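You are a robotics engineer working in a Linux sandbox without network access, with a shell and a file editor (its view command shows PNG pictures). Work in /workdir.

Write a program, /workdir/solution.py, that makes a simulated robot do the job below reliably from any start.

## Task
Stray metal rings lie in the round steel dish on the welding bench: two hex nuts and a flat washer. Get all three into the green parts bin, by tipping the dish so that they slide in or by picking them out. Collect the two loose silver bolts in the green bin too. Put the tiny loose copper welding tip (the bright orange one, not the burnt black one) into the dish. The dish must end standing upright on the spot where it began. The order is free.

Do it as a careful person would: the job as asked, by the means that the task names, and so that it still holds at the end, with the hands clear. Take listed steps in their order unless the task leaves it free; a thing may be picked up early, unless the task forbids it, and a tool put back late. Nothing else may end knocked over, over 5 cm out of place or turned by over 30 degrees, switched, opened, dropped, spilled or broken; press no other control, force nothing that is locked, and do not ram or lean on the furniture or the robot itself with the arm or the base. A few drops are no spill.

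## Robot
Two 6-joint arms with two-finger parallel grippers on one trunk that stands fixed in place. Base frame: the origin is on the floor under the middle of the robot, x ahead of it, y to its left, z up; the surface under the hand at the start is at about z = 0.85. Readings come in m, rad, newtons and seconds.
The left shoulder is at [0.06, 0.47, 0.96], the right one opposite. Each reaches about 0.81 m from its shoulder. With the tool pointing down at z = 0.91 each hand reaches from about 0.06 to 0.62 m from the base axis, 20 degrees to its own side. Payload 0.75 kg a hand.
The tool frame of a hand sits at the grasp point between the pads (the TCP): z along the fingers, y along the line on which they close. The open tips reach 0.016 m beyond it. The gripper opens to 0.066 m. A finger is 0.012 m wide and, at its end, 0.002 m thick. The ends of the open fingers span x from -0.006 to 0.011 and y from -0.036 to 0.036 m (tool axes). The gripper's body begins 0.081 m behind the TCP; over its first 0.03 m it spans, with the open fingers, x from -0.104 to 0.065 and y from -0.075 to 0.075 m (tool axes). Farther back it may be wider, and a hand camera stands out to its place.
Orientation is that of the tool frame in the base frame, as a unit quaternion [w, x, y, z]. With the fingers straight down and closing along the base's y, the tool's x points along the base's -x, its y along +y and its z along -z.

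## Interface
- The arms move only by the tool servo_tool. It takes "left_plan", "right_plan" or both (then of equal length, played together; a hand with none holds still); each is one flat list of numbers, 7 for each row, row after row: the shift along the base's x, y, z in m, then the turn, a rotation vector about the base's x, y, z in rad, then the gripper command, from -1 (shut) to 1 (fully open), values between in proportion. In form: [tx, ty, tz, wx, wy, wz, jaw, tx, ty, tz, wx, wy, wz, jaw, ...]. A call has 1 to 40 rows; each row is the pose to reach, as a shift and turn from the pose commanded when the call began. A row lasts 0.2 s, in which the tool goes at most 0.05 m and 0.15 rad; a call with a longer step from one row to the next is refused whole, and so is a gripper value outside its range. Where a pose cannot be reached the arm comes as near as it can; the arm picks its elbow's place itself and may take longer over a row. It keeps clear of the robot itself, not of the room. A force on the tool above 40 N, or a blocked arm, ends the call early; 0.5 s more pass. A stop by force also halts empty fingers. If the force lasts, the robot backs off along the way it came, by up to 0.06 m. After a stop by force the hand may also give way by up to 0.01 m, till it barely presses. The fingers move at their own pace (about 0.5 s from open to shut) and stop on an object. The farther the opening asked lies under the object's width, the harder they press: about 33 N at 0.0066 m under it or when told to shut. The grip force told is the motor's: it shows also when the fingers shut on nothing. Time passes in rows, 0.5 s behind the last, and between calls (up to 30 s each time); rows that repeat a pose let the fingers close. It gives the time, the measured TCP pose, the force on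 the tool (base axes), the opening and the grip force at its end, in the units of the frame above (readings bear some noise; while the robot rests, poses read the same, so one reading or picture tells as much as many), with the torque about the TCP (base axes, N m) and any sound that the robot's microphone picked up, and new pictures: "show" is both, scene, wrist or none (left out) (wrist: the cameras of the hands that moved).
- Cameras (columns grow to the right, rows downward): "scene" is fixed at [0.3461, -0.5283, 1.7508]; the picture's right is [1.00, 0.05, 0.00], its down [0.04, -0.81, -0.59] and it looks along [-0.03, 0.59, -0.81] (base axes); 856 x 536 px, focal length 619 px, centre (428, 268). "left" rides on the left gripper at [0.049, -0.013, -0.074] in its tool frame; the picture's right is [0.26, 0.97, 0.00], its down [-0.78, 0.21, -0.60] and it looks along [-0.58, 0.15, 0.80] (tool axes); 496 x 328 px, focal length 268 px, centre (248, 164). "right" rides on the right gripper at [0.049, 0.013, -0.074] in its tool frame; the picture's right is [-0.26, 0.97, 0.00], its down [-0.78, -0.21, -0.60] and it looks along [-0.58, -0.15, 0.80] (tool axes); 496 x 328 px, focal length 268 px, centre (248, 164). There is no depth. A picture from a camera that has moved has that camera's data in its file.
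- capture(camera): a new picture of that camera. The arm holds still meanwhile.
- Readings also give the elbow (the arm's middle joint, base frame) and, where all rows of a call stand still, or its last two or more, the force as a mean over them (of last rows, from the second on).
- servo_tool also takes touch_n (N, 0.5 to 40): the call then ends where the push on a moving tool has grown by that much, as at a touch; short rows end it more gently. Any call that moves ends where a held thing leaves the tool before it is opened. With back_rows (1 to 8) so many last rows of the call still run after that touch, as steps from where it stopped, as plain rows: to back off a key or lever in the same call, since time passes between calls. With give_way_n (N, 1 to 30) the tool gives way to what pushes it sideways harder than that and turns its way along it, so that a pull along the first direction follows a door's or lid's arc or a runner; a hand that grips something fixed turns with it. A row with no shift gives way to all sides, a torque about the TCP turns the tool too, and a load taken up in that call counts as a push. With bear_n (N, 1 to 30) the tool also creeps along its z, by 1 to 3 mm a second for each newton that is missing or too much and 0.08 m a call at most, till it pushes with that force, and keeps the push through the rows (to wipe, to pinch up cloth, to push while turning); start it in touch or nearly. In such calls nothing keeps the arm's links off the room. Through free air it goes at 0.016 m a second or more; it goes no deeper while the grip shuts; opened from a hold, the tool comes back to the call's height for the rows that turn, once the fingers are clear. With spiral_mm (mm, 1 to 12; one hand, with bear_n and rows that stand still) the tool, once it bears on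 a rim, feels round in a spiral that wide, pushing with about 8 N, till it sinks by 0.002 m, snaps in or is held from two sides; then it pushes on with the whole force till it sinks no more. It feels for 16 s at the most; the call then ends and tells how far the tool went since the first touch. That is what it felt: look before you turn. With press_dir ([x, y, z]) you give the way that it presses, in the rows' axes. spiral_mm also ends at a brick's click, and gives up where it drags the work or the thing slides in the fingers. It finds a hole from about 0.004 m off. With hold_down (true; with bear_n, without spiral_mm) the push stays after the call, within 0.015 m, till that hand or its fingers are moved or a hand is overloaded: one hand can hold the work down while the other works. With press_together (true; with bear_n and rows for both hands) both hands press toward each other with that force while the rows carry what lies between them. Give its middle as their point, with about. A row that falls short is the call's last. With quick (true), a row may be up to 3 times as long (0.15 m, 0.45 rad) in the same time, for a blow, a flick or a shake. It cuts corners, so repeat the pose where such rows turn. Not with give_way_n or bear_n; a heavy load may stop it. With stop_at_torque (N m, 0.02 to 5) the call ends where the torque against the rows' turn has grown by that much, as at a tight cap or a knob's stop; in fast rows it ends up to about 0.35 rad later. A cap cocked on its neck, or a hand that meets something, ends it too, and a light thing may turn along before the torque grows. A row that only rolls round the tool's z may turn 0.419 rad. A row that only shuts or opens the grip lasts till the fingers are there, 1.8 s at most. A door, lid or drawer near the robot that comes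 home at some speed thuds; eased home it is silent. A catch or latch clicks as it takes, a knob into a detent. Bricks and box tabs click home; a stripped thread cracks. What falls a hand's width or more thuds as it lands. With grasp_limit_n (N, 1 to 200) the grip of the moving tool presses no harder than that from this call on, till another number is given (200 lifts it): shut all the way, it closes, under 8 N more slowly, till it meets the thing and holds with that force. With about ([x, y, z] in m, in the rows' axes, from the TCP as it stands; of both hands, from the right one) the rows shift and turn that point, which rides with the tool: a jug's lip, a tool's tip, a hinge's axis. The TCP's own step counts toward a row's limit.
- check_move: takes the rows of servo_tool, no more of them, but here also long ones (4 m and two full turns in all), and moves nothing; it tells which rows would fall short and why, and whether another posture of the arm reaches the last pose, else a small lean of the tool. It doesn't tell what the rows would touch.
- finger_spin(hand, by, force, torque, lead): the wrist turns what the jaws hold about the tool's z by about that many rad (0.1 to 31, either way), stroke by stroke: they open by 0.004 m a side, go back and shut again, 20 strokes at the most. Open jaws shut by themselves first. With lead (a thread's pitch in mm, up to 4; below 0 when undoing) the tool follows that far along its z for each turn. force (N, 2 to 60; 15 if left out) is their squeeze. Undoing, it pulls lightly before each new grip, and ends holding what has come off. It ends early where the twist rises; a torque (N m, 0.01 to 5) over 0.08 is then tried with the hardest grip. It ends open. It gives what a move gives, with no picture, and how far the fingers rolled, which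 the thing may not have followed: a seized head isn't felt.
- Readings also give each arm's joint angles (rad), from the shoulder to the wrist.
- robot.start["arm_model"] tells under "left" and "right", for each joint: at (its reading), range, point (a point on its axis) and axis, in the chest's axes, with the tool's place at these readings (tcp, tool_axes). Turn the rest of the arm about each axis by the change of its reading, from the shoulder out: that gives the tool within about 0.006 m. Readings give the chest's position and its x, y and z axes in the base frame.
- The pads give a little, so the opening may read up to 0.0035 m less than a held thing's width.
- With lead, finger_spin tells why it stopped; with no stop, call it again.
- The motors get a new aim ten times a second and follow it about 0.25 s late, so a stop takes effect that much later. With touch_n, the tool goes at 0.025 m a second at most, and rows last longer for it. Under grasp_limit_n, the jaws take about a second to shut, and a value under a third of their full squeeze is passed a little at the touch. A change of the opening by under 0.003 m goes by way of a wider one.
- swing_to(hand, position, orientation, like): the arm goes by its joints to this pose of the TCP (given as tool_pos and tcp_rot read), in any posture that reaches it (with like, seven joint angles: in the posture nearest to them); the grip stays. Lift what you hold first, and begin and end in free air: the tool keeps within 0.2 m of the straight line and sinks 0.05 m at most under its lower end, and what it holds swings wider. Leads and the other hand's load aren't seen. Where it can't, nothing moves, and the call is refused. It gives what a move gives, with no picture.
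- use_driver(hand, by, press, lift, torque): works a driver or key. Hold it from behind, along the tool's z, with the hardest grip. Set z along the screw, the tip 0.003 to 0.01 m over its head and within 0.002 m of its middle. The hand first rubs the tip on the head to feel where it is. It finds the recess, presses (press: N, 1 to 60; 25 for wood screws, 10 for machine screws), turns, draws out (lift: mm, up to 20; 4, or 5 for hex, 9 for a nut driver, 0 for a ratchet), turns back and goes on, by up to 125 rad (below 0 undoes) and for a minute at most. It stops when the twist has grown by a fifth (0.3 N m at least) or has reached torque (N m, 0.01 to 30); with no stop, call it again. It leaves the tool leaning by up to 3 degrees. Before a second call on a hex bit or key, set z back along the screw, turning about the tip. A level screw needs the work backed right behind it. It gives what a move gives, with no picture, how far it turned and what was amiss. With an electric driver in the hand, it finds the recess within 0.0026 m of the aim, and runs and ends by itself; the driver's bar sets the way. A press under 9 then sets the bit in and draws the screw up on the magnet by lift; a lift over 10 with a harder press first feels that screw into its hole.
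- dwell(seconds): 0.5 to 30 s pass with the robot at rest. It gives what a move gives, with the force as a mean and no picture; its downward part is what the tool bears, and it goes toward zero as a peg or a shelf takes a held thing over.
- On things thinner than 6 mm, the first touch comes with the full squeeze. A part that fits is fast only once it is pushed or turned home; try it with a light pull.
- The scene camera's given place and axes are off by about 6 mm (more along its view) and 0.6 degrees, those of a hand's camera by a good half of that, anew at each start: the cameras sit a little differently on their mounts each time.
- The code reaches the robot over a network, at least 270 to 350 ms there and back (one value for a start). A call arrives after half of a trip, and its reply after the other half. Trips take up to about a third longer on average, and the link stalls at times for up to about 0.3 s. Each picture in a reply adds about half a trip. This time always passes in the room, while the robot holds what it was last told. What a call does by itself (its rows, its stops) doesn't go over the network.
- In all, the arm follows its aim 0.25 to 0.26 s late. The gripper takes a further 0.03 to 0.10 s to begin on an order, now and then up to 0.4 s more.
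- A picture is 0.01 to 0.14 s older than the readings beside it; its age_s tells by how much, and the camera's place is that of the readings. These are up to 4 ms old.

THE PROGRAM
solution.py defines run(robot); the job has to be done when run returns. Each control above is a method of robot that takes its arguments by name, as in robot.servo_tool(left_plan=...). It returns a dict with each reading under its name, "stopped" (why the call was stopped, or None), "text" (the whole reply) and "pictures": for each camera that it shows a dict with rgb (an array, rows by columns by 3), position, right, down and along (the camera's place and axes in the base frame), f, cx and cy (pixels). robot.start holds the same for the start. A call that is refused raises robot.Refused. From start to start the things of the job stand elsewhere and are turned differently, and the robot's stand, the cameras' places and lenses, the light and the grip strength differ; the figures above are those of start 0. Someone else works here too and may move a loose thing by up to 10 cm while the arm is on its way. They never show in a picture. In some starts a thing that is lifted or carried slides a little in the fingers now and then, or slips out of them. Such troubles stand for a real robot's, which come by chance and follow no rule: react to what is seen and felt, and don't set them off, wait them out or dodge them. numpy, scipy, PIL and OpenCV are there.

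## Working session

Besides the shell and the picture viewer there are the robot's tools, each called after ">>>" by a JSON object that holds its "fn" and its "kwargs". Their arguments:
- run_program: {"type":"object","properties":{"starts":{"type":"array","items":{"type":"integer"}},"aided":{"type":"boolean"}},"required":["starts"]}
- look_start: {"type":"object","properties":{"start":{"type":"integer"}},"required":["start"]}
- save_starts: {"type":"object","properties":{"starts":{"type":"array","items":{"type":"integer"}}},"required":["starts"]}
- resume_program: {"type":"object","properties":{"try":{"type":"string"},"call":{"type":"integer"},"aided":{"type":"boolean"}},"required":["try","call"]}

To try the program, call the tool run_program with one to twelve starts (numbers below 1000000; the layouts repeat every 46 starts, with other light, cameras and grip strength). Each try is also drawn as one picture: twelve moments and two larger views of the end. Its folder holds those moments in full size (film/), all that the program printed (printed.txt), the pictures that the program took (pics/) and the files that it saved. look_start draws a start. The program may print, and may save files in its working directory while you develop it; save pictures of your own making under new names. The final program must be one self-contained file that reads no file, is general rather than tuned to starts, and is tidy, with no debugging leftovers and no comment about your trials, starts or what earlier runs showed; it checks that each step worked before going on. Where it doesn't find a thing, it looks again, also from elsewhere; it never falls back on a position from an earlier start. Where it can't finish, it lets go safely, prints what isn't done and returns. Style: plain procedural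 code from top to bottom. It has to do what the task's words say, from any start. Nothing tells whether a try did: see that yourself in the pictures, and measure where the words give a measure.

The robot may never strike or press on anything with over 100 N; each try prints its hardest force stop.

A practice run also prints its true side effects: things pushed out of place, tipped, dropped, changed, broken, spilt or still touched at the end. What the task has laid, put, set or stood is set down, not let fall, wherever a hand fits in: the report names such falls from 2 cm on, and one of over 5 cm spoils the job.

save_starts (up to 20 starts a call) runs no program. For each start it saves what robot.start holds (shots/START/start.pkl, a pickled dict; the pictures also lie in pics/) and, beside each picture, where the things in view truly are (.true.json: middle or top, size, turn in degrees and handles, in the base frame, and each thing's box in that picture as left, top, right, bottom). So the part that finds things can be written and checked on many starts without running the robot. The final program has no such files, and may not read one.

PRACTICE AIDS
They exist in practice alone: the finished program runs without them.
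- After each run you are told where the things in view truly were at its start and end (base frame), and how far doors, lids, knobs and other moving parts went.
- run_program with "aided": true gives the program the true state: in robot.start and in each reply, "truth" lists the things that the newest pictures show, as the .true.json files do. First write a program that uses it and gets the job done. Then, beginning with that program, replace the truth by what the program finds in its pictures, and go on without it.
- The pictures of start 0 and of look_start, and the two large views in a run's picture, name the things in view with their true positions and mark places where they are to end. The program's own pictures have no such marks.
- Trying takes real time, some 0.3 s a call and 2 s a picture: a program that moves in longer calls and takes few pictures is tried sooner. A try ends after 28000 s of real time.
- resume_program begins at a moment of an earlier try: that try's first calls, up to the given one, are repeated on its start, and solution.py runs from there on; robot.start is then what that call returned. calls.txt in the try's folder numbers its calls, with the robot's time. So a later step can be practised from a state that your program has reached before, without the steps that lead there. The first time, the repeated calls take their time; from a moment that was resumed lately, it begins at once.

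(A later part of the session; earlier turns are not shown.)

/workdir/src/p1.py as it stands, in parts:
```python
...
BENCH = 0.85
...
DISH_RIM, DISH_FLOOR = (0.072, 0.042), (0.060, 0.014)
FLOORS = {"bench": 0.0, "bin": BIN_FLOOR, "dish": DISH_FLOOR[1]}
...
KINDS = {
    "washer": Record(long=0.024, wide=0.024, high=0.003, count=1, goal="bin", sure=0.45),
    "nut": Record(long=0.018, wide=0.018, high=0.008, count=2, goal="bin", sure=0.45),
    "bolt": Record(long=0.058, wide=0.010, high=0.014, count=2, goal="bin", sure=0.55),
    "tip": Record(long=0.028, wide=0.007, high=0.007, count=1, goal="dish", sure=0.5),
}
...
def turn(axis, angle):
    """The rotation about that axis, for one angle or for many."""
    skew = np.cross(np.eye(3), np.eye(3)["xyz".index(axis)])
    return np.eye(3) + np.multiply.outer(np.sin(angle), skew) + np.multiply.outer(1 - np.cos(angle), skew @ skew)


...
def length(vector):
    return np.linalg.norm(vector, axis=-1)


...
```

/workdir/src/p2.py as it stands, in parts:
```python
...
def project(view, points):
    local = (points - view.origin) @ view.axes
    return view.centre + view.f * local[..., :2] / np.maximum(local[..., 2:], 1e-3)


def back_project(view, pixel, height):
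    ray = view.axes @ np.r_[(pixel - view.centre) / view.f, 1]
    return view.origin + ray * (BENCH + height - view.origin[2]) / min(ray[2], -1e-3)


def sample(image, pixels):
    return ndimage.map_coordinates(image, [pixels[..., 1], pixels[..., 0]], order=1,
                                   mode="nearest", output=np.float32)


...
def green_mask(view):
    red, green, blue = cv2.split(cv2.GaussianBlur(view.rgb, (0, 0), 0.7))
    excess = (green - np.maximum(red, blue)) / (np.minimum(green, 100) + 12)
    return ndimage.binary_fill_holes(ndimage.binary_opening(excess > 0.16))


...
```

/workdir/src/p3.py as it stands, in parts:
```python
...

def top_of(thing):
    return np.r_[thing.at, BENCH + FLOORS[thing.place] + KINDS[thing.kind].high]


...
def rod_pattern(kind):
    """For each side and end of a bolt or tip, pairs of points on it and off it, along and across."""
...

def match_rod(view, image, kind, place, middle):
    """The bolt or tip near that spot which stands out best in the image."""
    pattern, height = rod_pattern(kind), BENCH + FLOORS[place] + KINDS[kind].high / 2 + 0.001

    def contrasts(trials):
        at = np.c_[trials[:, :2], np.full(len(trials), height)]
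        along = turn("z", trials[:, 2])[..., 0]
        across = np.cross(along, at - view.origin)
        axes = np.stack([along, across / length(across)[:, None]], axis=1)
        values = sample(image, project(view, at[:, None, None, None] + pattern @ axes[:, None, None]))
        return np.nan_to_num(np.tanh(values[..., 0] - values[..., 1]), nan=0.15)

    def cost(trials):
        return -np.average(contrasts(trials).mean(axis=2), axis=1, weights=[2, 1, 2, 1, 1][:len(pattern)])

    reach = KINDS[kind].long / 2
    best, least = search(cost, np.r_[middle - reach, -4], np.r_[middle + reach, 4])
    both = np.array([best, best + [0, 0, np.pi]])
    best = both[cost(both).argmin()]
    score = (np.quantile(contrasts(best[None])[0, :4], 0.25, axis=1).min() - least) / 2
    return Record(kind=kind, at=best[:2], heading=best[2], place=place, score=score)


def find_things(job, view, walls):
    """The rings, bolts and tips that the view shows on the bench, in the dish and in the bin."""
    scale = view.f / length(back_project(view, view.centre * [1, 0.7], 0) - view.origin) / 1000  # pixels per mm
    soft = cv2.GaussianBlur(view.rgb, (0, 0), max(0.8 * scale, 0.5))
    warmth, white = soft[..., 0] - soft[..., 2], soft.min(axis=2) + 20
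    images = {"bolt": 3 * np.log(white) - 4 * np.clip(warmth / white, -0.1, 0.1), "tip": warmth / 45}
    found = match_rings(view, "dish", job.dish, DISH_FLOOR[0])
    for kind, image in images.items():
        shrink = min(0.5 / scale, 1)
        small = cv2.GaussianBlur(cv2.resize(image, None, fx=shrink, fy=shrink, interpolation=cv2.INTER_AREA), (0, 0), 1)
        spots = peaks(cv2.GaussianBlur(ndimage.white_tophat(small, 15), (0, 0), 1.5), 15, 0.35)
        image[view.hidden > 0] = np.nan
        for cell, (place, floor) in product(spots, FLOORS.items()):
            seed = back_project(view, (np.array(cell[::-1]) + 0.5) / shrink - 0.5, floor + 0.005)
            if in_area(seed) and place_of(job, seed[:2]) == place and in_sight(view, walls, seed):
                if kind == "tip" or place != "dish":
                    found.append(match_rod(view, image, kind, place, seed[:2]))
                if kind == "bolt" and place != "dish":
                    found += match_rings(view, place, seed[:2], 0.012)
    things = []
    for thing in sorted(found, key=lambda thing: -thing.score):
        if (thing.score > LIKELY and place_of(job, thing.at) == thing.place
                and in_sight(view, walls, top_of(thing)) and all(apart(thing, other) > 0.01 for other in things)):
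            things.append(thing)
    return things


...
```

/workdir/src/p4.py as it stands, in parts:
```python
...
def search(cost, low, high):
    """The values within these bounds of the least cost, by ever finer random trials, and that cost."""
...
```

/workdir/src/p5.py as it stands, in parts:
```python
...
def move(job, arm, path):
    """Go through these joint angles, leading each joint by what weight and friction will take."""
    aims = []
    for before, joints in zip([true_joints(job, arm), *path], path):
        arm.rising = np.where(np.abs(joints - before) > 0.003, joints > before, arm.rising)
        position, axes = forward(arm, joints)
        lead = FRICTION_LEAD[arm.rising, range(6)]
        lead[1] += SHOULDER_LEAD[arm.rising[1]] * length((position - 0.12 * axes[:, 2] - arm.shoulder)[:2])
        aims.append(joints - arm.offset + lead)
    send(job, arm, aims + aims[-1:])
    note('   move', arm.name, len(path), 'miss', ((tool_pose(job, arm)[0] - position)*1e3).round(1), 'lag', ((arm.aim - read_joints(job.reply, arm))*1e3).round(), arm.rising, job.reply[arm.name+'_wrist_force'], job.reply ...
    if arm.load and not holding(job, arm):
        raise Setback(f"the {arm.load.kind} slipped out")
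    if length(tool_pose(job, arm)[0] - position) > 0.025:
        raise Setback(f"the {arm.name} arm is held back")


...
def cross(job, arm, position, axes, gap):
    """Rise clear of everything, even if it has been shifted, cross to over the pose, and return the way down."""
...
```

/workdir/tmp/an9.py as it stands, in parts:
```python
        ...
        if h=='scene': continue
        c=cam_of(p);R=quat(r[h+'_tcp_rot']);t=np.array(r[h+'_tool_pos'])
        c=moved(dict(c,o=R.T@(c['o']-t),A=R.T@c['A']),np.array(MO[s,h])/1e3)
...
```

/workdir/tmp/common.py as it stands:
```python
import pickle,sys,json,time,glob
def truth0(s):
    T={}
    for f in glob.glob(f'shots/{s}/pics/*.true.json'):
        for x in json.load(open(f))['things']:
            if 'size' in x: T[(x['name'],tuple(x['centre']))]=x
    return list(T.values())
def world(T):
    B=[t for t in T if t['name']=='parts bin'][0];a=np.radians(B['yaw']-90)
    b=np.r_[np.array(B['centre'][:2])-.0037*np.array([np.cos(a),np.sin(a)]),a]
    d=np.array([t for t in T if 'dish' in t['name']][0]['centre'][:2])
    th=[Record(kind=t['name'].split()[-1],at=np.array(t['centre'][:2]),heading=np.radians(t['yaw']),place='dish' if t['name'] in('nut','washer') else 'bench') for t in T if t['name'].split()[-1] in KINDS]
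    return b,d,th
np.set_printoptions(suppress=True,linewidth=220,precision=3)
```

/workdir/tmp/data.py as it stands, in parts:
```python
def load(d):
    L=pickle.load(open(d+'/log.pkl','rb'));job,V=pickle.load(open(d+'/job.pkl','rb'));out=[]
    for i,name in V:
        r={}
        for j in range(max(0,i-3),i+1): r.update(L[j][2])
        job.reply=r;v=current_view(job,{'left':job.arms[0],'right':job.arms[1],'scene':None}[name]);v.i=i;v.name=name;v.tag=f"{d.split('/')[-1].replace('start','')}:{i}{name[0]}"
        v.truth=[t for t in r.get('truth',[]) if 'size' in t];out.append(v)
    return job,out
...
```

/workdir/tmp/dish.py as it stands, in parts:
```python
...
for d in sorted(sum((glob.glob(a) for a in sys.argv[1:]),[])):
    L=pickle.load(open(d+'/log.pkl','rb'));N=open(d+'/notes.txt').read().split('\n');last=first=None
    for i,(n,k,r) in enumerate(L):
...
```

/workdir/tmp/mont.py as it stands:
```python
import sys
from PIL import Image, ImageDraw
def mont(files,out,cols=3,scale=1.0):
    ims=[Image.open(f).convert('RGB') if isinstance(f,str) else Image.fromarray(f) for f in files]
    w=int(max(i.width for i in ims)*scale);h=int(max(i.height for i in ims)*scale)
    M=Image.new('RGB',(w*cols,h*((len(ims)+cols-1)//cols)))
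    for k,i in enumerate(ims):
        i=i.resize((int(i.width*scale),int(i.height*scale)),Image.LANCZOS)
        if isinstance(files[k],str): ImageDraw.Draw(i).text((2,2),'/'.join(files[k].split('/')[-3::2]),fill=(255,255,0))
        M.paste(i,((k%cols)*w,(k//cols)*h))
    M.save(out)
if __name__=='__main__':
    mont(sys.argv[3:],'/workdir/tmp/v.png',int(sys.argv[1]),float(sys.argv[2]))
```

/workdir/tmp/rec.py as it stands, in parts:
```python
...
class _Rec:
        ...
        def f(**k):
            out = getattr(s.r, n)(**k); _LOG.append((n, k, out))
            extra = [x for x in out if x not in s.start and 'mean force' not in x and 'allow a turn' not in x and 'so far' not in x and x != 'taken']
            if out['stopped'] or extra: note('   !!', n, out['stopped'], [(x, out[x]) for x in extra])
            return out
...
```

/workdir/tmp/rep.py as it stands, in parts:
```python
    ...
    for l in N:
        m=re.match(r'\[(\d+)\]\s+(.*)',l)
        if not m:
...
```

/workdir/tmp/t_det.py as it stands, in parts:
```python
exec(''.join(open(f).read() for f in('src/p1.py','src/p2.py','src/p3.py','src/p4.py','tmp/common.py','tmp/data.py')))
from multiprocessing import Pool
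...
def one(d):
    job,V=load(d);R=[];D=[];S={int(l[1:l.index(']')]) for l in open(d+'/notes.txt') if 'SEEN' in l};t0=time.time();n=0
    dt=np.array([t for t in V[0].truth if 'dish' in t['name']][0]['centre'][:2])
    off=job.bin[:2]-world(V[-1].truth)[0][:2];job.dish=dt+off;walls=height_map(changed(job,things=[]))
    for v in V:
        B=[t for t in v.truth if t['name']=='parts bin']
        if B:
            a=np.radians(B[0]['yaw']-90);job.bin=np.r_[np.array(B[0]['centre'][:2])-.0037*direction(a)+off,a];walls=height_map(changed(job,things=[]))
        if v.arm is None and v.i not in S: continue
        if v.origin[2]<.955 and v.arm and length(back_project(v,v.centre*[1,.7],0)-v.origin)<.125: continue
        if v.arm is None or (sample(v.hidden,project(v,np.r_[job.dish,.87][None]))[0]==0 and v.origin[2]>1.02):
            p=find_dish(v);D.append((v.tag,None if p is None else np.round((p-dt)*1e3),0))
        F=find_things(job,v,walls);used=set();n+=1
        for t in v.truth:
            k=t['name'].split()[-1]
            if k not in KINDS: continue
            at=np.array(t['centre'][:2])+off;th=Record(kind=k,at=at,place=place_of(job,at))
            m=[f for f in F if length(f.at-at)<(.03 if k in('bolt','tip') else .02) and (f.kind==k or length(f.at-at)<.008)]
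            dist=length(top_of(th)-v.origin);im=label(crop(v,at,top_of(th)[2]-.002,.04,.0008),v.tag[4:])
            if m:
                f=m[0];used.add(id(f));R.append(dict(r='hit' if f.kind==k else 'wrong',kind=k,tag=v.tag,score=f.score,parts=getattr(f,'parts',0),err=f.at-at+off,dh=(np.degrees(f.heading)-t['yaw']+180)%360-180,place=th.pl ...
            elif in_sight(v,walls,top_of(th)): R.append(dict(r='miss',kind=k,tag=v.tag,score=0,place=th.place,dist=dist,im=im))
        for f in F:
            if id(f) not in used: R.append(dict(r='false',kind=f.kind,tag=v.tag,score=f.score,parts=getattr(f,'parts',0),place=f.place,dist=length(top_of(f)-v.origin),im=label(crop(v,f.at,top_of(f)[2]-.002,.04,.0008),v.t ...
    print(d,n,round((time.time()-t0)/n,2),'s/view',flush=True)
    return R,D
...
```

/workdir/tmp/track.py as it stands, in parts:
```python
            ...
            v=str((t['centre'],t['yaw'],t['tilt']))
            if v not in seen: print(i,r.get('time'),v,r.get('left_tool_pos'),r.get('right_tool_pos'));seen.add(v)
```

View /workdir/tmp/v.png

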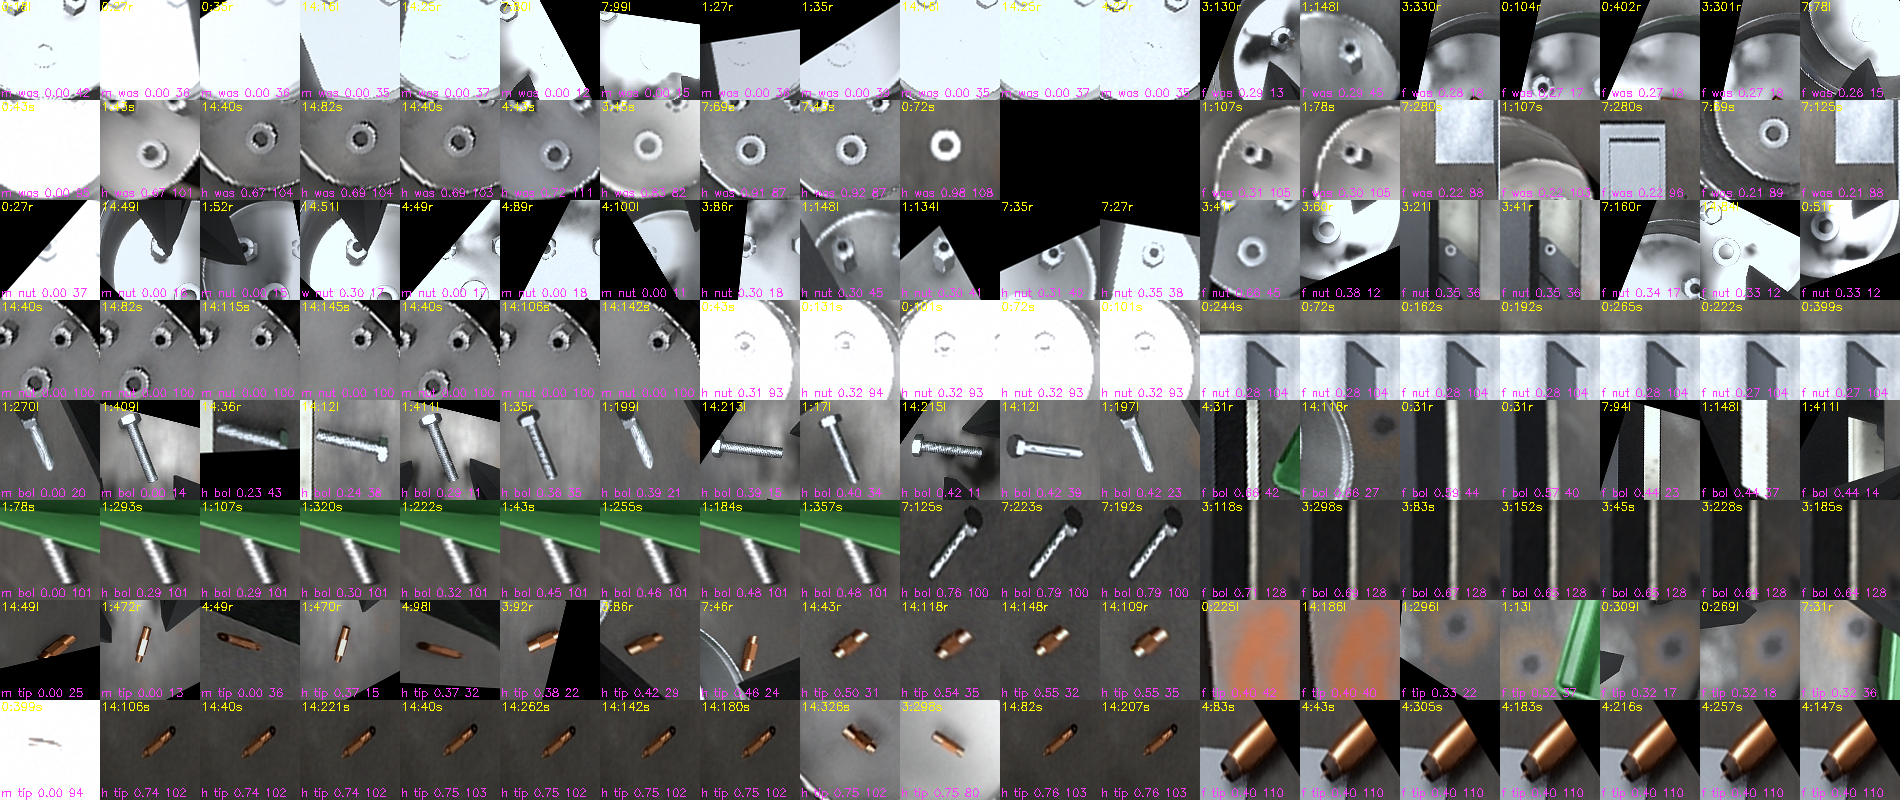

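```bash
cd /workdir; cat > tmp/close.py <<'E'
exec(''.join(open(f).read() for f in('src/p1.py','tmp/common.py')))
import re
for d in sorted(sum((glob.glob(a) for a in sys.argv[1:]),[])):
    L=pickle.load(open(d+'/log.pkl','rb'));N=open(d+'/notes.txt').read().split('\n')
    for l in N:
        m=re.match(r'\[(\d+)\]\s+(.*)',l)
        if not m: continue
        i,t=int(m[1]),re.sub(r'\s+',' ',m[2])
        if t.startswith('PLAN'): plan=t;a='left' if 'left' in t else 'right'
        if t.startswith('TOUCH'): ti=i;touch=t
        if t.startswith('GAP'):
            p0=np.array(L[ti][2][a+'_tool_pos']);R=Rotation.from_quat(np.roll(L[ti][2][a+'_tcp_rot'],-1)).as_matrix()
            print(d[5:].replace('start',''),ti,t[4:],plan.split(a)[1].split(']')[0]+']',touch[12:].split('rot')[0],'F0',L[ti][2][a+'_wrist_force'],' '.join(f"{'STOP ' if L[j][2]['stopped'] else ''}F{L[j][2][a+'_wrist_force']} d{((L[j][2][a+'_tool_pos']-p0)*1e3).round(1)} g{L[j][2][a+'_finger_gap']}" for j in range(ti+1,i+1)))
E
python tmp/close.py 'runs/01*' | sed 's/  */ /g' | sort -k3,3 -s
```

```text
010_0 238 bolt 0.0085 [145. 1. 0.] [ 0.1 1.1 -2.5] 3.5 F0 [-0.4, 0.4, 14.2] F[-5.4, 3.9, 10.7] d[1.3 1.7 0. ] g0.0085
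010_0 259 bolt 0.0085 [-42. -9. 0.] [-0.5 -0.4 -2.6] 3.6 F0 [-1.2, -1.7, 15.0] F[-9.9, 3.7, 10.6] d[0.9 0.6 0. ] g0.0085
010_0 283 bolt 0.0085 [112. 8. -0.] [ 0.1 -0.2 -1.7] 3.5 F0 [3.4, 0.1, 16.6] STOP F[0.2, 1.4, -4.7] d[-1.9 -1.4 0.2] g0.0133 F[-0.4, 0.4, 0.6] d[-2.6 -1.3 0.4] g0.0085
010_0 322 bolt 0.0085 [-74. -13. 0.] [ 0.4 0.4 -1.8] 3.6 F0 [1.5, 0.9, 18.8] STOP F[0.9, -0.1, -1.2] d[1.1 0.3 0.2] g0.0274 F[5.3, -1.2, 1.5] d[ 0.8 -0.1 0.2] g0.0085
010_0 349 bolt 0.0085 [74. -1. 0.] [ 0.4 0.4 -2.5] 4.0 F0 [-1.9, 0.1, 17.3] F[-3.2, -0.3, 17.4] d[-0.6 0.1 0.2] g0.0085
010_14 192 bolt 0.0084 [-170. 1. 0.] [ 1. -0.5 -1.3] 3.8 F0 [-2.2, 1.7, 24.2] F[0.6, -1.3, 24.5] d[ 0.1 -0.7 0. ] g0.0084
010_14 223 bolt 0.0084 [19. 19. -1.] [ 0.5 1.5 -2.6] 2.9 F0 [10.1, -0.5, 12.9] F[3.3, 2.2, 13.1] d[-0.5 4.8 -0.1] g0.0084
010_7 207 bolt 0.0083 [97. 0. -0.] [ 0.5 0.6 -2.4] 3.6 F0 [0.1, 1.1, 20.1] STOP F[1.9, -1.1, -0.2] d[-0.4 -0.4 0.2] g0.0196 F[1.1, -2.3, 0.3] d[-1. -0.9 0.1] g0.0083
010_7 235 bolt 0.0085 [-31. 5. -11.] [-0.1 -0.8 -0.1] 3.4 F0 [-7.6, 2.8, 2.9] F[7.8, -2.8, 4.5] d[ 0.4 -0.1 -1.5] g0.0085
011_1 313 bolt 0.0084 [-180. 1. 0.] [ 1. -0.5 -2.8] 4.2 F0 [6.9, -3.0, 16.1] F[-3.9, -1.6, 9.9] d[ 0.1 -2.3 0.3] g0.0084
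011_1 339 bolt 0.0084 [ 4. -8. 0.] [ 0.6 -0.4 -2.4] 3.6 F0 [5.0, -1.5, 14.1] F[-2.0, -1.4, 9.1] d[-0.4 -4.4 -0.1] g0.0084
011_1 417 bolt 0.0084 [88. 21. -0.] [ 0.4 -0.1 -1.6] 3.2 F0 [1.6, 0.6, 13.5] F[-5.0, 3.4, 12.3] d[-1.8 -0.8 0. ] g0.0084
011_14 204 bolt 0.0084 [-173. 0. -0.] [-0.4 -0.3 -3.2] 4.0 F0 [-3.5, 0.4, 14.3] F[-10.1, 4.1, 11.3] d[0.1 4.1 0.1] g0.0084
011_14 243 bolt 0.0084 [-172. 3. -0.] [ 0.2 -0.5 -1.4] 3.8 F0 [0.6, -1.9, 30.4] STOP F[-5.8, 11.0, 23.3] d[-0.2 7.3 0.4] g0.0295 F[-1.1, 1.7, 4.3] d[0.4 4.7 0.6] g0.0084
011_3 168 bolt 0.0085 [77. -1. -0.] [ 1.1 -0.6 -3.4] 3.9 F0 [7.2, -4.5, 19.8] STOP F[-1.0, -0.4, 0.5] d[-3. 0.4 -0.1] g0.0158 F[-4.1, 1.5, -0.4] d[-3.2 0.7 0. ] g0.0085
011_3 213 bolt 0.0085 [-53. -2. 0.] [ 0.6 0.1 -4. ] 4.4 F0 [-0.4, -0.3, 17.9] F[-6.1, 2.3, 14.8] d[ 0.3 -0.3 0.1] g0.0085
011_3 243 bolt 0.0 [82. -1. -0.] [ 0.4 -0.1 -2.1] 3.8 F0 [-10.0, 4.9, 34.8] STOP F[-27.4, 7.0, 26.8] d[-6.5 1.6 0.2] g0.0156 F[0.4, -0.1, 3.6] d[-1.7 -0.1 0.5] g0.0
011_3 318 bolt 0.0 [-97. 1. 0.] [-0.1 -0.6 -2.1] 3.5 F0 [-8.7, 0.7, 23.9] STOP F[-0.3, -1.3, 4.4] d[-0.5 0.1 0.4] g0.0051 F[3.6, 0.9, 3.6] d[-0.8 -0.1 0.5] g0.0
011_4 198 bolt 0.0084 [-5. -5. 0.] [-0.3 -0.4 -1.1] 3.6 F0 [-3.4, -0.4, 29.0] STOP F[0.6, 1.3, -0.5] d[1.3 1.7 0.6] g0.0297 F[-4.6, 0.9, 0.6] d[0. 0.4 0.3] g0.0084
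011_4 238 bolt 0.0083 [95. 0. -0.] [ 0.2 1.2 -1.5] 4.0 F0 [5.4, 1.5, 23.3] STOP F[0.1, -0.9, -1.2] d[-3.2 -1.4 0. ] g0.0252 F[-0.1, -0.8, 0.2] d[-3.4 -1.3 -0.1] g0.0083
010_0 116 nut 0.0152 [-157. -3. 0.] [-0.5 -0. -1. ] 3.2 F0 [0.0, -0.1, 13.8] F[-4.0, -5.6, 11.4] d[ 2.3 -1.8 0. ] g0.0152
010_0 146 nut 0.0155 [168. 0. 0.] [ 0. -0.1 -3.1] 3.1 F0 [2.2, -5.7, 14.6] F[-0.4, 1.9, 9.9] d[2.5 1.3 0.1] g0.0155
010_0 176 nut 0.0152 [144. -0. 0.] [ 1.3 -0.8 0.6] 4.0 F0 [-1.5, -2.0, 11.8] F[-7.7, -6.3, 9.0] d[-0.1 -0.5 -0.1] g0.0152
010_0 207 nut 0.0155 [166. 0. 0.] [ 0. -0.2 -3. ] 4.3 F0 [-3.7, 3.6, 13.2] F[-0.6, 0.1, 12.9] d[ 2.9 -0.3 -0.1] g0.0155
010_14 131 nut 0.0155 [-88. -17. -3.] [ 0.2 -1.5 -2. ] 3.4 F0 [11.9, -17.4, 13.1] F[5.5, -7.4, 7.2] d[ 1.8 0.3 -0.2] g0.0155
010_14 163 nut 0.0174 [-57. -21. 0.] [ 1.5 -1.8 -1.4] 3.5 F0 [11.1, -18.3, 12.5] F[3.4, -7.5, 8.7] d[0.3 0.2 0.1] g0.0174
010_7 141 nut 0.0151 [-74. -22. -2.] [ 1.2 -0.8 -0.7] 3.4 F0 [0.9, -2.7, 4.9] F[-7.4, 12.2, 3.0] d[ 0.3 0.2 -0.9] g0.0151
010_7 177 nut 0.0175 [-59. -27. 0.] [ 0.7 -0.6 -5.8] 2.9 F0 [-14.6, 22.6, 0.8] F[-14.7, 24.8, 0.6] d[ 1.8 1.3 -0.3] g0.0175
011_1 167 nut 0.0154 [138. 0. -0.] [ 1.2 -0.2 -2.8] 4.0 F0 [4.7, 3.9, 15.6] F[7.0, 4.8, 15.5] d[ 0.1 -0.4 0. ] g0.0154
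011_1 206 nut 0.0154 [72. 0. -0.] [ 0.3 -0.1 -1.1] 4.0 F0 [2.4, -3.9, 14.0] F[3.1, -6.7, 17.1] d[-2.3 0.1 -0.3] g0.0154
011_1 237 nut 0.0152 [37. 9. -0.] [-0.4 -0.7 -3. ] 3.5 F0 [-4.8, -2.3, 9.2] F[8.1, 7.0, 14.3] d[ 1. 0.3 -0.3] g0.0152
011_1 276 nut 0.0154 [76. 0. -0.] [-0.1 0. -0.7] 4.0 F0 [-3.6, 6.4, 7.5] F[-2.0, 3.0, 11.4] d[-2.3 0. -0.1] g0.0154
011_14 125 nut 0.0155 [-75. -17. -3.] [ 0.4 -2. -2.8] 3.8 F0 [7.8, -12.3, 9.6] F[-7.5, 14.2, 2.1] d[ 0.1 -0.1 -0.1] g0.0155
011_14 163 nut 0.0174 [-59. -22. -0.] [ 0.6 -0.6 -2.4] 4.0 F0 [-2.9, 4.3, 6.5] F[5.0, -4.8, 9.5] d[ 1.6 0.6 -0.3] g0.0174
011_3 101 nut 0.0154 [148. 0. 0.] [ 0.1 1.7 -2.6] 3.5 F0 [-0.9, 0.7, 9.7] F[6.6, 5.1, 13.0] d[ 0.4 -0.2 -0.1] g0.0154
011_3 137 nut 0.0154 [35. 10. 0.] [ 0.4 0.9 -2.5] 4.4 F0 [6.5, 3.4, 13.4] F[0.1, -1.3, 10.5] d[0.5 0.3 0.3] g0.0154
011_4 106 nut 0.0 [-47. -16. 0.] [ 1.3 -0.1 -2.7] 2.5 F0 [4.0, -7.4, 9.6] F[3.9, -7.6, 9.0] d[ 0.4 -0.1 0. ] g0.0
011_4 131 nut 0.0154 [86. 1. -2.] [-0.3 -0.7 -3.1] 4.1 F0 [14.4, -19.2, 14.7] F[6.4, -12.3, 12.5] d[-1.8 -0.9 -0.3] g0.0154
011_4 167 nut 0.0174 [-111. -15. 1.] [ 1.5 0.8 -3.3] 4.1 F0 [3.2, -0.7, 9.6] F[4.3, -4.2, 10.3] d[-1.2 -1.4 -0.1] g0.0174
010_0 383 tip 0.0067 [-126. -0. -0.] [ 0.2 -0.7 0.7] 6.2 F0 [9.6, 5.4, 15.2] F[-15.4, -7.1, 6.8] d[0.6 0.3 0.2] g0.0067
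010_14 253 tip 0.0059 [-47. -20. 5.] [ 0.5 0.4 -0.9] 3.4 F0 [2.5, -3.6, 8.8] F[-19.6, 19.2, 0.7] d[-0.4 0. -0.8] g0.0059
010_7 266 tip 0.0065 [-70. 6. -0.] [-0. -0.7 -1.9] 3.4 F0 [3.3, 0.5, 13.5] F[3.3, 1.8, 11.0] d[ 2. 0.9 -0.1] g0.0065
011_1 451 tip 0.0 [ 76. -36. -4.] [0.9 1.8 0.3] 3.2 F0 [-14.5, -6.6, 1.7] F[-8.4, -4.1, 3.1] d[1. 0.4 1.1] g0.0
011_1 479 tip 0.0058 [-103. 44. 5.] [-0.1 0.8 -3.5] 2.6 F0 [-16.5, -7.9, 4.1] F[-20.7, -8.3, 2.9] d[ 0.4 0.1 -1.2] g0.0058
011_14 282 tip 0.0 [ 71. -36. -0.] [1.3 0.6 0.4] 4.1 F0 [-22.7, -20.7, 4.6] F[-21.5, -21.1, 2.3] d[ 1.5 -0.8 0.2] g0.0
011_14 310 tip 0.0065 [ 76. -49. -2.] [-1. 0.7 0.5] 4.3 F0 [0.7, 1.6, 6.2] F[-21.2, -18.0, 4.0] d[-0.1 0.8 -0.4] g0.0065
011_3 281 tip 0.0058 [-15. -22. 6.] [ 0.2 1.6 -2.5] 4.7 F0 [7.2, 7.5, 9.3] F[8.0, 7.4, 8.5] d[ 0.3 -1. -0.8] g0.0058
011_4 289 tip 0.0066 [ 32. -52. 1.] [ 0.8 1.6 -2.9] 4.2 F0 [-4.9, -4.6, 6.5] F[-2.8, -4.0, 6.1] d[ 1. -0.7 -0.5] g0.0066
010_0 57 washer 0.0229 [-94. -0. 0.] [-0.4 0.7 -1. ] 3.2 F0 [3.5, 4.9, 15.5] F[0.5, 0.3, 11.5] d[-0.4 0.3 0. ] g0.0229
010_0 87 washer 0.0226 [168. 0. 0.] [ 0.6 0.4 -2.5] 3.5 F0 [3.4, -4.5, 12.6] F[-0.4, 1.8, 11.7] d[1.1 1.4 0. ] g0.0226
010_14 57 washer 0.0223 [-60. -9. 0.] [ 0.1 -0.2 -1.8] 4.0 F0 [7.1, -12.7, 12.2] F[0.9, -0.5, 7.4] d[-0.9 -0.8 -0.1] g0.0223
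010_14 100 washer 0.0223 [100. 8. -0.] [ 0.1 -1. -1.6] 2.9 F0 [11.4, -17.2, 14.6] F[-1.7, 0.3, 7.1] d[-2.4 -1.2 -0.4] g0.0223
010_7 62 washer 0.0223 [-61. -14. -0.] [-0.2 -0.1 -4.6] 2.7 F0 [3.7, -5.4, 6.7] F[-13.1, 23.9, 0.7] d[1. 0.6 0.1] g0.0223
010_7 86 washer 0.0 [137. 12. 1.] [ 0.2 -0.8 -3.5] 3.7 F0 [-5.0, 7.8, 1.9] F[-11.1, 21.8, -1.0] d[ 0.3 0.3 -2.2] g0.0
010_7 110 washer 0.0223 [83. 16. -2.] [ 0.7 -0.3 -5.6] 3.8 F0 [3.3, -5.1, 6.6] F[13.8, -19.7, 11.6] d[-0.1 -1.1 -0.3] g0.0223
011_1 61 washer 0.0227 [-176. 0. 0.] [-0.6 -0.4 -3.9] 3.0 F0 [-1.5, -2.2, 10.2] F[0.8, -0.5, 9.8] d[1.1 0.1 0. ] g0.0227
011_1 99 washer 0.0223 [164. 0. -0.] [ 0.6 -0.5 -1. ] 3.0 F0 [3.1, -4.2, 11.4] F[3.2, -6.4, 11.9] d[ 0.1 -1.4 -0.1] g0.0223
011_14 58 washer 0.0 [-62. -10. 0.] [ 1.6 -0.9 -1.1] 2.5 F0 [2.0, -3.3, 5.9] F[-2.5, 6.9, 4.5] d[ 0.5 -0.5 0.5] g0.0
011_14 89 washer 0.0223 [102. 10. -2.] [ 2. -1.1 -3.1] 2.7 F0 [0.1, -0.6, 5.0] F[2.8, -3.7, 6.7] d[ 0.3 -0.3 -0.2] g0.0223
011_3 66 washer 0.0226 [-99. -0. 0.] [-0.2 -0.8 -2.2] 3.0 F0 [-6.6, -5.6, 5.2] F[-4.2, -3.8, 5.4] d[0.5 0.5 0. ] g0.0226
011_4 66 washer 0.0223 [-43. -7. 2.] [ 0.8 0.6 -2.6] 3.5 F0 [-6.5, 13.5, 4.7] F[-9.2, 14.8, 2.9] d[-1.1 -1.3 -0.1] g0.0223
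```

```bash
cd /workdir; cp src/p3.py tmp/p3_old.py; python - <<'E'
s=open('src/p3.py').read()
old=s[s.index("def match_rod"):s.index("    found = match_rings(view, \"dish\"")]
new='''def match_rod(view, image, kind, place, middle):
    """The bolt or tip near that spot which stands out best in the image; a line without an end scores low."""
    pattern, height = rod_pattern(kind), BENCH + FLOORS[place] + KINDS[kind].high / 2 + 0.001

    def shades(trials):
        at = np.c_[trials[:, :2], np.full(len(trials), height)]
        along = turn("z", trials[:, 2])[..., 0]
        across = np.cross(along, at - view.origin)
        axes = np.stack([along, across / length(across)[:, None]], axis=1)
        return np.moveaxis(sample(image, project(view, at[:, None, None, None] + pattern @ axes[:, None, None])), -1, 0)

    def contrast(on, off):
        return np.nan_to_num(np.tanh(on - off), nan=0.15)

    def cost(trials):
        return -np.average(contrast(*shades(trials)).mean(axis=2), axis=1, weights=[2, 1, 2, 1, 1][:len(pattern)])

    reach = KINDS[kind].long / 2
    best, least = search(cost, np.r_[middle - reach, -4], np.r_[middle + reach, 4])
    both = np.array([best, best + [0, 0, np.pi]])
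    best = both[cost(both).argmin()]
    on, off = shades(best[None])[:, 0, :4]
    weakest_part = np.quantile(contrast(on, off), 0.25, axis=1).min()
    clearest_end = contrast(np.median(on[np.isfinite(on)]), off[1::2]).min(axis=1).max()
    score = (min(weakest_part, clearest_end) - least) / 2
    return Record(kind=kind, at=best[:2], heading=best[2], place=place, score=score, parts=(-least, weakest_part, clearest_end))


def find_things(job, view, walls):
    """The rings, bolts and tips that the view shows on the bench, in the dish and in the bin."""
    scale = view.f / length(back_project(view, view.centre * [1, 0.7], 0) - view.origin) / 1000  # pixels per mm
    soft = cv2.GaussianBlur(view.rgb, (0, 0), 0.5)
    warmth, white = soft[..., 0] - soft[..., 2], soft.min(axis=2) + 20
    images = {"bolt": 3 * np.log(white) - 4 * np.clip(warmth / white, -0.1, 0.1), "tip": warmth / 45}
    images = {kind: cv2.GaussianBlur(ndimage.grey_closing(image, int(CL * scale) + 1), (0, 0), 0.7 * scale) for kind, image in images.items()}
'''
s=s.replace(old,new)
open('src/p3.py','w').write(s)
E
cat > tmp/t_rod.py <<'E'
exec(open('tmp/t_det.py').read().split("if __name__")[0])
import os
CL=float(os.environ.get('CL',4))
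match_rings=lambda *a:[]
find_dish=lambda v:None
if __name__=='__main__':
    with Pool(2) as p: out=p.map(one,sorted(sum((glob.glob(a) for a in sys.argv[1:]),[])),1)
    pickle.dump(out,open('tmp/det.pkl','wb'))
E
cat > tmp/s_rod.py <<'E'
import pickle,numpy as np,cv2,sys
from mont import mont
out=pickle.load(open('tmp/det.pkl','rb'));R=sum((o[0] for o in out),[]);ims=[]
def lab(r):
    im=r['im'].copy();cv2.putText(im,f"{r['r'][0]} {r['score']:.2f} {r['dist']*100:.0f}",(1,96),0,.36,(255,60,255),1)
    if 'parts' in r: cv2.putText(im,' '.join(f'{100*x:.0f}' for x in np.atleast_1d(r['parts'])),(1,84),0,.36,(0,255,255),1)
    return im
for k in('bolt','tip'):
    for nm,f in(('near',lambda r:r['dist']<.3 and r['place']!='bin'),('far',lambda r:.3<=r['dist']<.6 and r['place']!='bin'),('scene',lambda r:r['dist']>=.6 and r['place']!='bin'),('bin',lambda r:r['place']=='bin')):
        S=[r for r in R if r['kind']==k and f(r)]
        T=sorted([r for r in S if r['r']!='false'],key=lambda r:r['score']*(r['r']=='hit'));F=sorted([r for r in S if r['r']=='false'],key=lambda r:-r['score'])
        print(k,nm,len(T),'miss',sum(r['r']=='miss' for r in T),'wrong',sum(r['r']=='wrong' for r in T),'pct',np.percentile([r['score'] for r in T if r['r']=='hit'] or [0],[0,5,10,25,50]).round(2),'false',[round(float(r['score']),2) for r in F[:8]])
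        for X,n in((T,11),(F,8)): ims+=[lab(r) for r in X[:n]]+[np.zeros((100,100,3),np.uint8)]*max(0,n-len(X))
mont(ims,'tmp/v.png',19)
E
export OMP_NUM_THREADS=1 OPENBLAS_NUM_THREADS=1; python tmp/s_rod.py; python tmp/t_rod.py 'runs/01*' 2>&1 | tail -1; python tmp/s_rod.py
```

```text
bolt near 63 miss 2 wrong 0 pct [0.29 0.42 0.44 0.48 0.71] false [0.66, 0.44, 0.44, 0.43, 0.43, 0.42, 0.41, 0.41]
bolt far 27 miss 0 wrong 0 pct [0.23 0.28 0.38 0.48 0.8 ] false [0.66, 0.59, 0.57, 0.44, 0.42, 0.4, 0.4, 0.4]
bolt scene 62 miss 1 wrong 0 pct [0.29 0.32 0.48 0.89 0.93] false [0.71, 0.69, 0.67, 0.65, 0.65, 0.64, 0.64, 0.62]
bolt bin 47 miss 14 wrong 2 pct [0.2  0.22 0.24 0.32 0.49] false [0.41, 0.37, 0.37, 0.36, 0.35, 0.35, 0.33, 0.33]
tip near 43 miss 2 wrong 0 pct [0.37 0.42 0.61 0.77 0.86] false [0.33, 0.32, 0.32, 0.31, 0.3, 0.3, 0.3, 0.29]
tip far 23 miss 1 wrong 0 pct [0.37 0.5  0.54 0.58 0.74] false [0.4, 0.4, 0.32, 0.32, 0.31, 0.3, 0.3, 0.3]
tip scene 61 miss 1 wrong 0 pct [0.74 0.75 0.75 0.78 0.81] false [0.4, 0.4, 0.4, 0.4, 0.4, 0.4, 0.4, 0.3]
tip bin 0 miss 0 wrong 0 pct [0. 0. 0. 0. 0.] false []
runs/011_start4 40 0.94 s/view
bolt near 63 miss 2 wrong 0 pct [0.32 0.4  0.44 0.49 0.74] false [0.65, 0.44, 0.44, 0.44, 0.43, 0.43, 0.42, 0.4]
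bolt far 27 miss 0 wrong 0 pct [0.24 0.3  0.33 0.42 0.8 ] false [0.59, 0.45, 0.42, 0.41, 0.39, 0.38, 0.37, 0.37]
bolt scene 61 miss 4 wrong 0 pct [0.3  0.47 0.8  0.87 0.92] false [0.49, 0.49, 0.48, 0.48, 0.48, 0.48, 0.48, 0.48]
bolt bin 47 miss 10 wrong 0 pct [0.21 0.22 0.25 0.35 0.39] false [0.39, 0.39, 0.35, 0.34, 0.33, 0.33, 0.33, 0.32]
tip near 43 miss 1 wrong 0 pct [0.4  0.48 0.65 0.8  0.87] false [0.31, 0.3, 0.3, 0.3, 0.29, 0.29, 0.28, 0.28]
tip far 23 miss 1 wrong 0 pct [0.37 0.56 0.6  0.65 0.73] false [0.32, 0.31, 0.29, 0.29, 0.29, 0.28, 0.28, 0.28]
tip scene 61 miss 1 wrong 0 pct [0.74 0.74 0.74 0.79 0.84] false [0.4, 0.4, 0.4, 0.4, 0.39, 0.39, 0.39, 0.28]
tip bin 0 miss 0 wrong 0 pct [0. 0. 0. 0. 0.] false []
```

View /workdir/tmp/v.png

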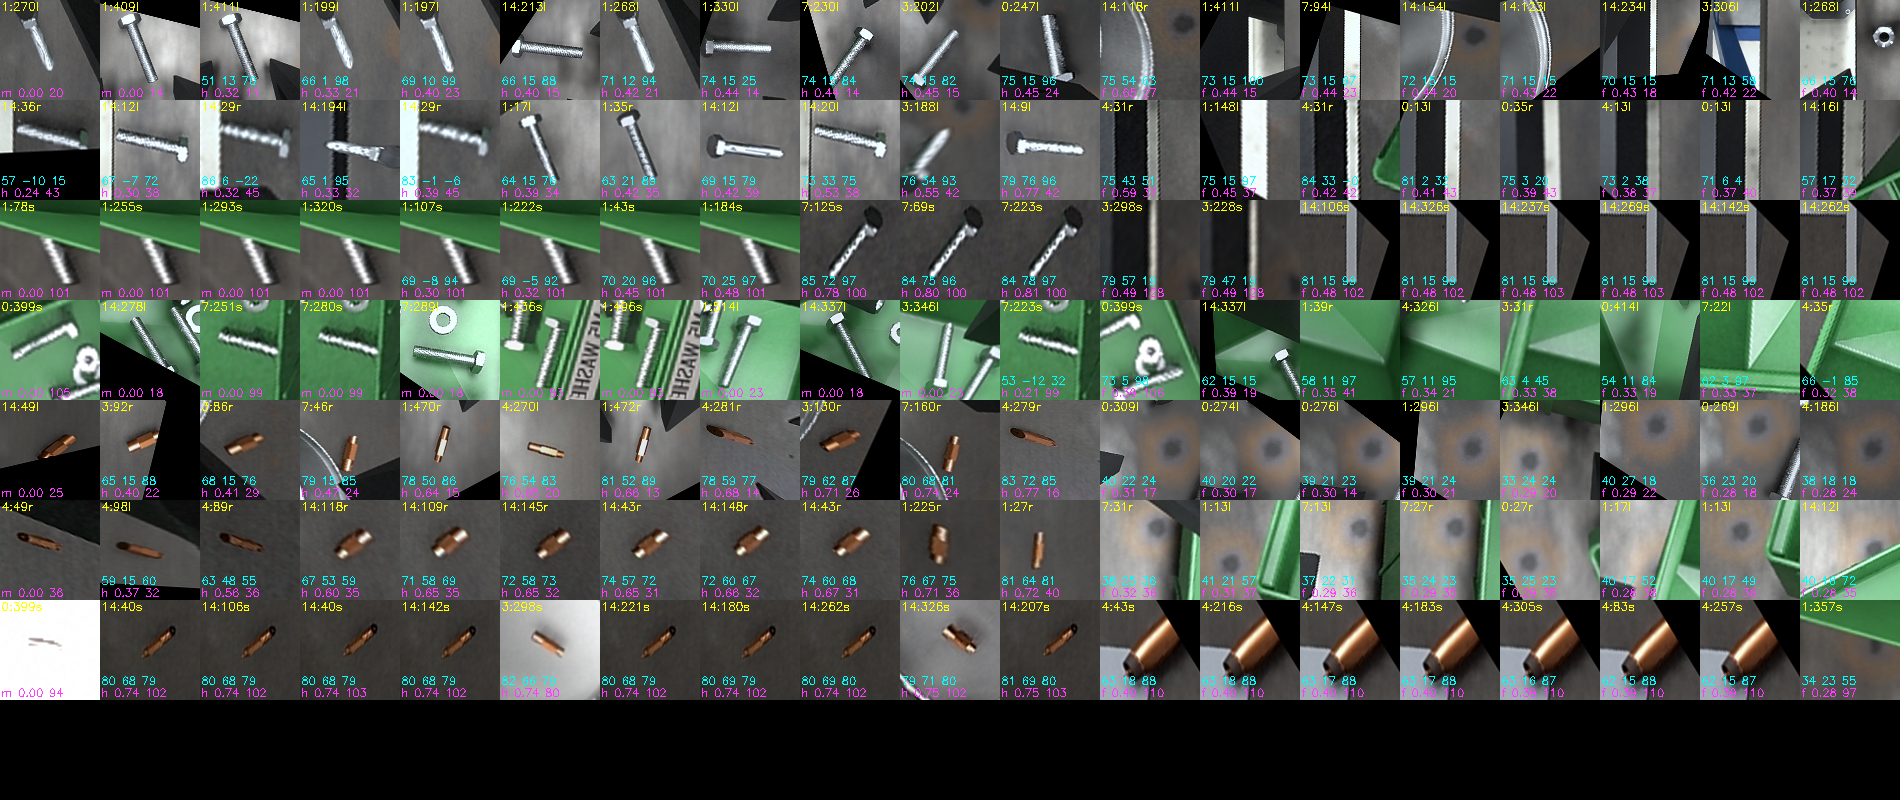

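```bash
cd /workdir; python - <<'E'
s=open('src/p3.py').read()
old=s[s.index("    soft = cv2.GaussianBlur(view.rgb, (0, 0), 0.5)"):s.index("        small = cv2")]
new='''    red, green, blue = cv2.split(cv2.GaussianBlur(view.rgb, (0, 0), 0.5))
    white = np.min([red, green, blue], axis=0) + 20
    tint = np.clip((red - blue) / white, -0.1, 0.1) + green_mask(view) * np.clip((2 * green - red - blue) / white, 0, GR)
    found = match_rings(view, "dish", job.dish, DISH_FLOOR[0])
    for kind, image in (("bolt", 3 * np.log(white) - 4 * tint), ("tip", (red - blue) / 45)):
        image = cv2.GaussianBlur(ndimage.grey_closing(image, int(4 * scale) + 1), (0, 0), 0.7 * scale)
        shrink = min(0.5 / scale, 1)
'''
s=s.replace(old,new)
s=s.replace("def top_of(thing):\n    return np.r_[thing.at, BENCH + FLOORS[thing.place] + KINDS[thing.kind].high]","def middle_of(thing):\n    return np.r_[thing.at, BENCH + FLOORS[thing.place] + KINDS[thing.kind].high / 2]").replace("top_of","middle_of")
open('src/p3.py','w').write(s)
E
sed -i 's/top_of/middle_of/g' src/p6.py tmp/t_det.py tmp/show.py; sed -i "s/^CL=.*/GR=float(os.environ.get('GR',1))/" tmp/t_rod.py
export OMP_NUM_THREADS=1 OPENBLAS_NUM_THREADS=1; python tmp/t_rod.py 'runs/01*' 2>&1 | tail -1; python tmp/s_rod.py
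```

```text
runs/011_start4 40 1.11 s/view
bolt near 63 miss 2 wrong 0 pct [0.32 0.4  0.44 0.49 0.74] false [0.44, 0.44, 0.44, 0.43, 0.43, 0.42, 0.4, 0.4]
bolt far 28 miss 0 wrong 0 pct [0.24 0.3  0.33 0.41 0.8 ] false [0.53, 0.45, 0.43, 0.41, 0.39, 0.38, 0.37, 0.34]
bolt scene 52 miss 0 wrong 0 pct [0.78 0.8  0.83 0.87 0.92] false [0.6, 0.55, 0.55, 0.54, 0.53, 0.49, 0.49, 0.49]
bolt bin 47 miss 1 wrong 0 pct [0.42 0.45 0.48 0.6  0.85] false [0.71, 0.7, 0.69, 0.69, 0.68, 0.68, 0.67, 0.67]
tip near 44 miss 2 wrong 0 pct [0.4  0.48 0.65 0.8  0.87] false [0.31, 0.3, 0.3, 0.3, 0.29, 0.29, 0.28, 0.28]
tip far 24 miss 2 wrong 0 pct [0.37 0.56 0.6  0.65 0.73] false [0.32, 0.31, 0.29, 0.29, 0.29, 0.28, 0.28, 0.28]
tip scene 61 miss 1 wrong 0 pct [0.74 0.74 0.74 0.79 0.84] false [0.4, 0.4, 0.4, 0.4, 0.39, 0.39, 0.39, 0.28]
tip bin 0 miss 0 wrong 0 pct [0. 0. 0. 0. 0.] false []
```

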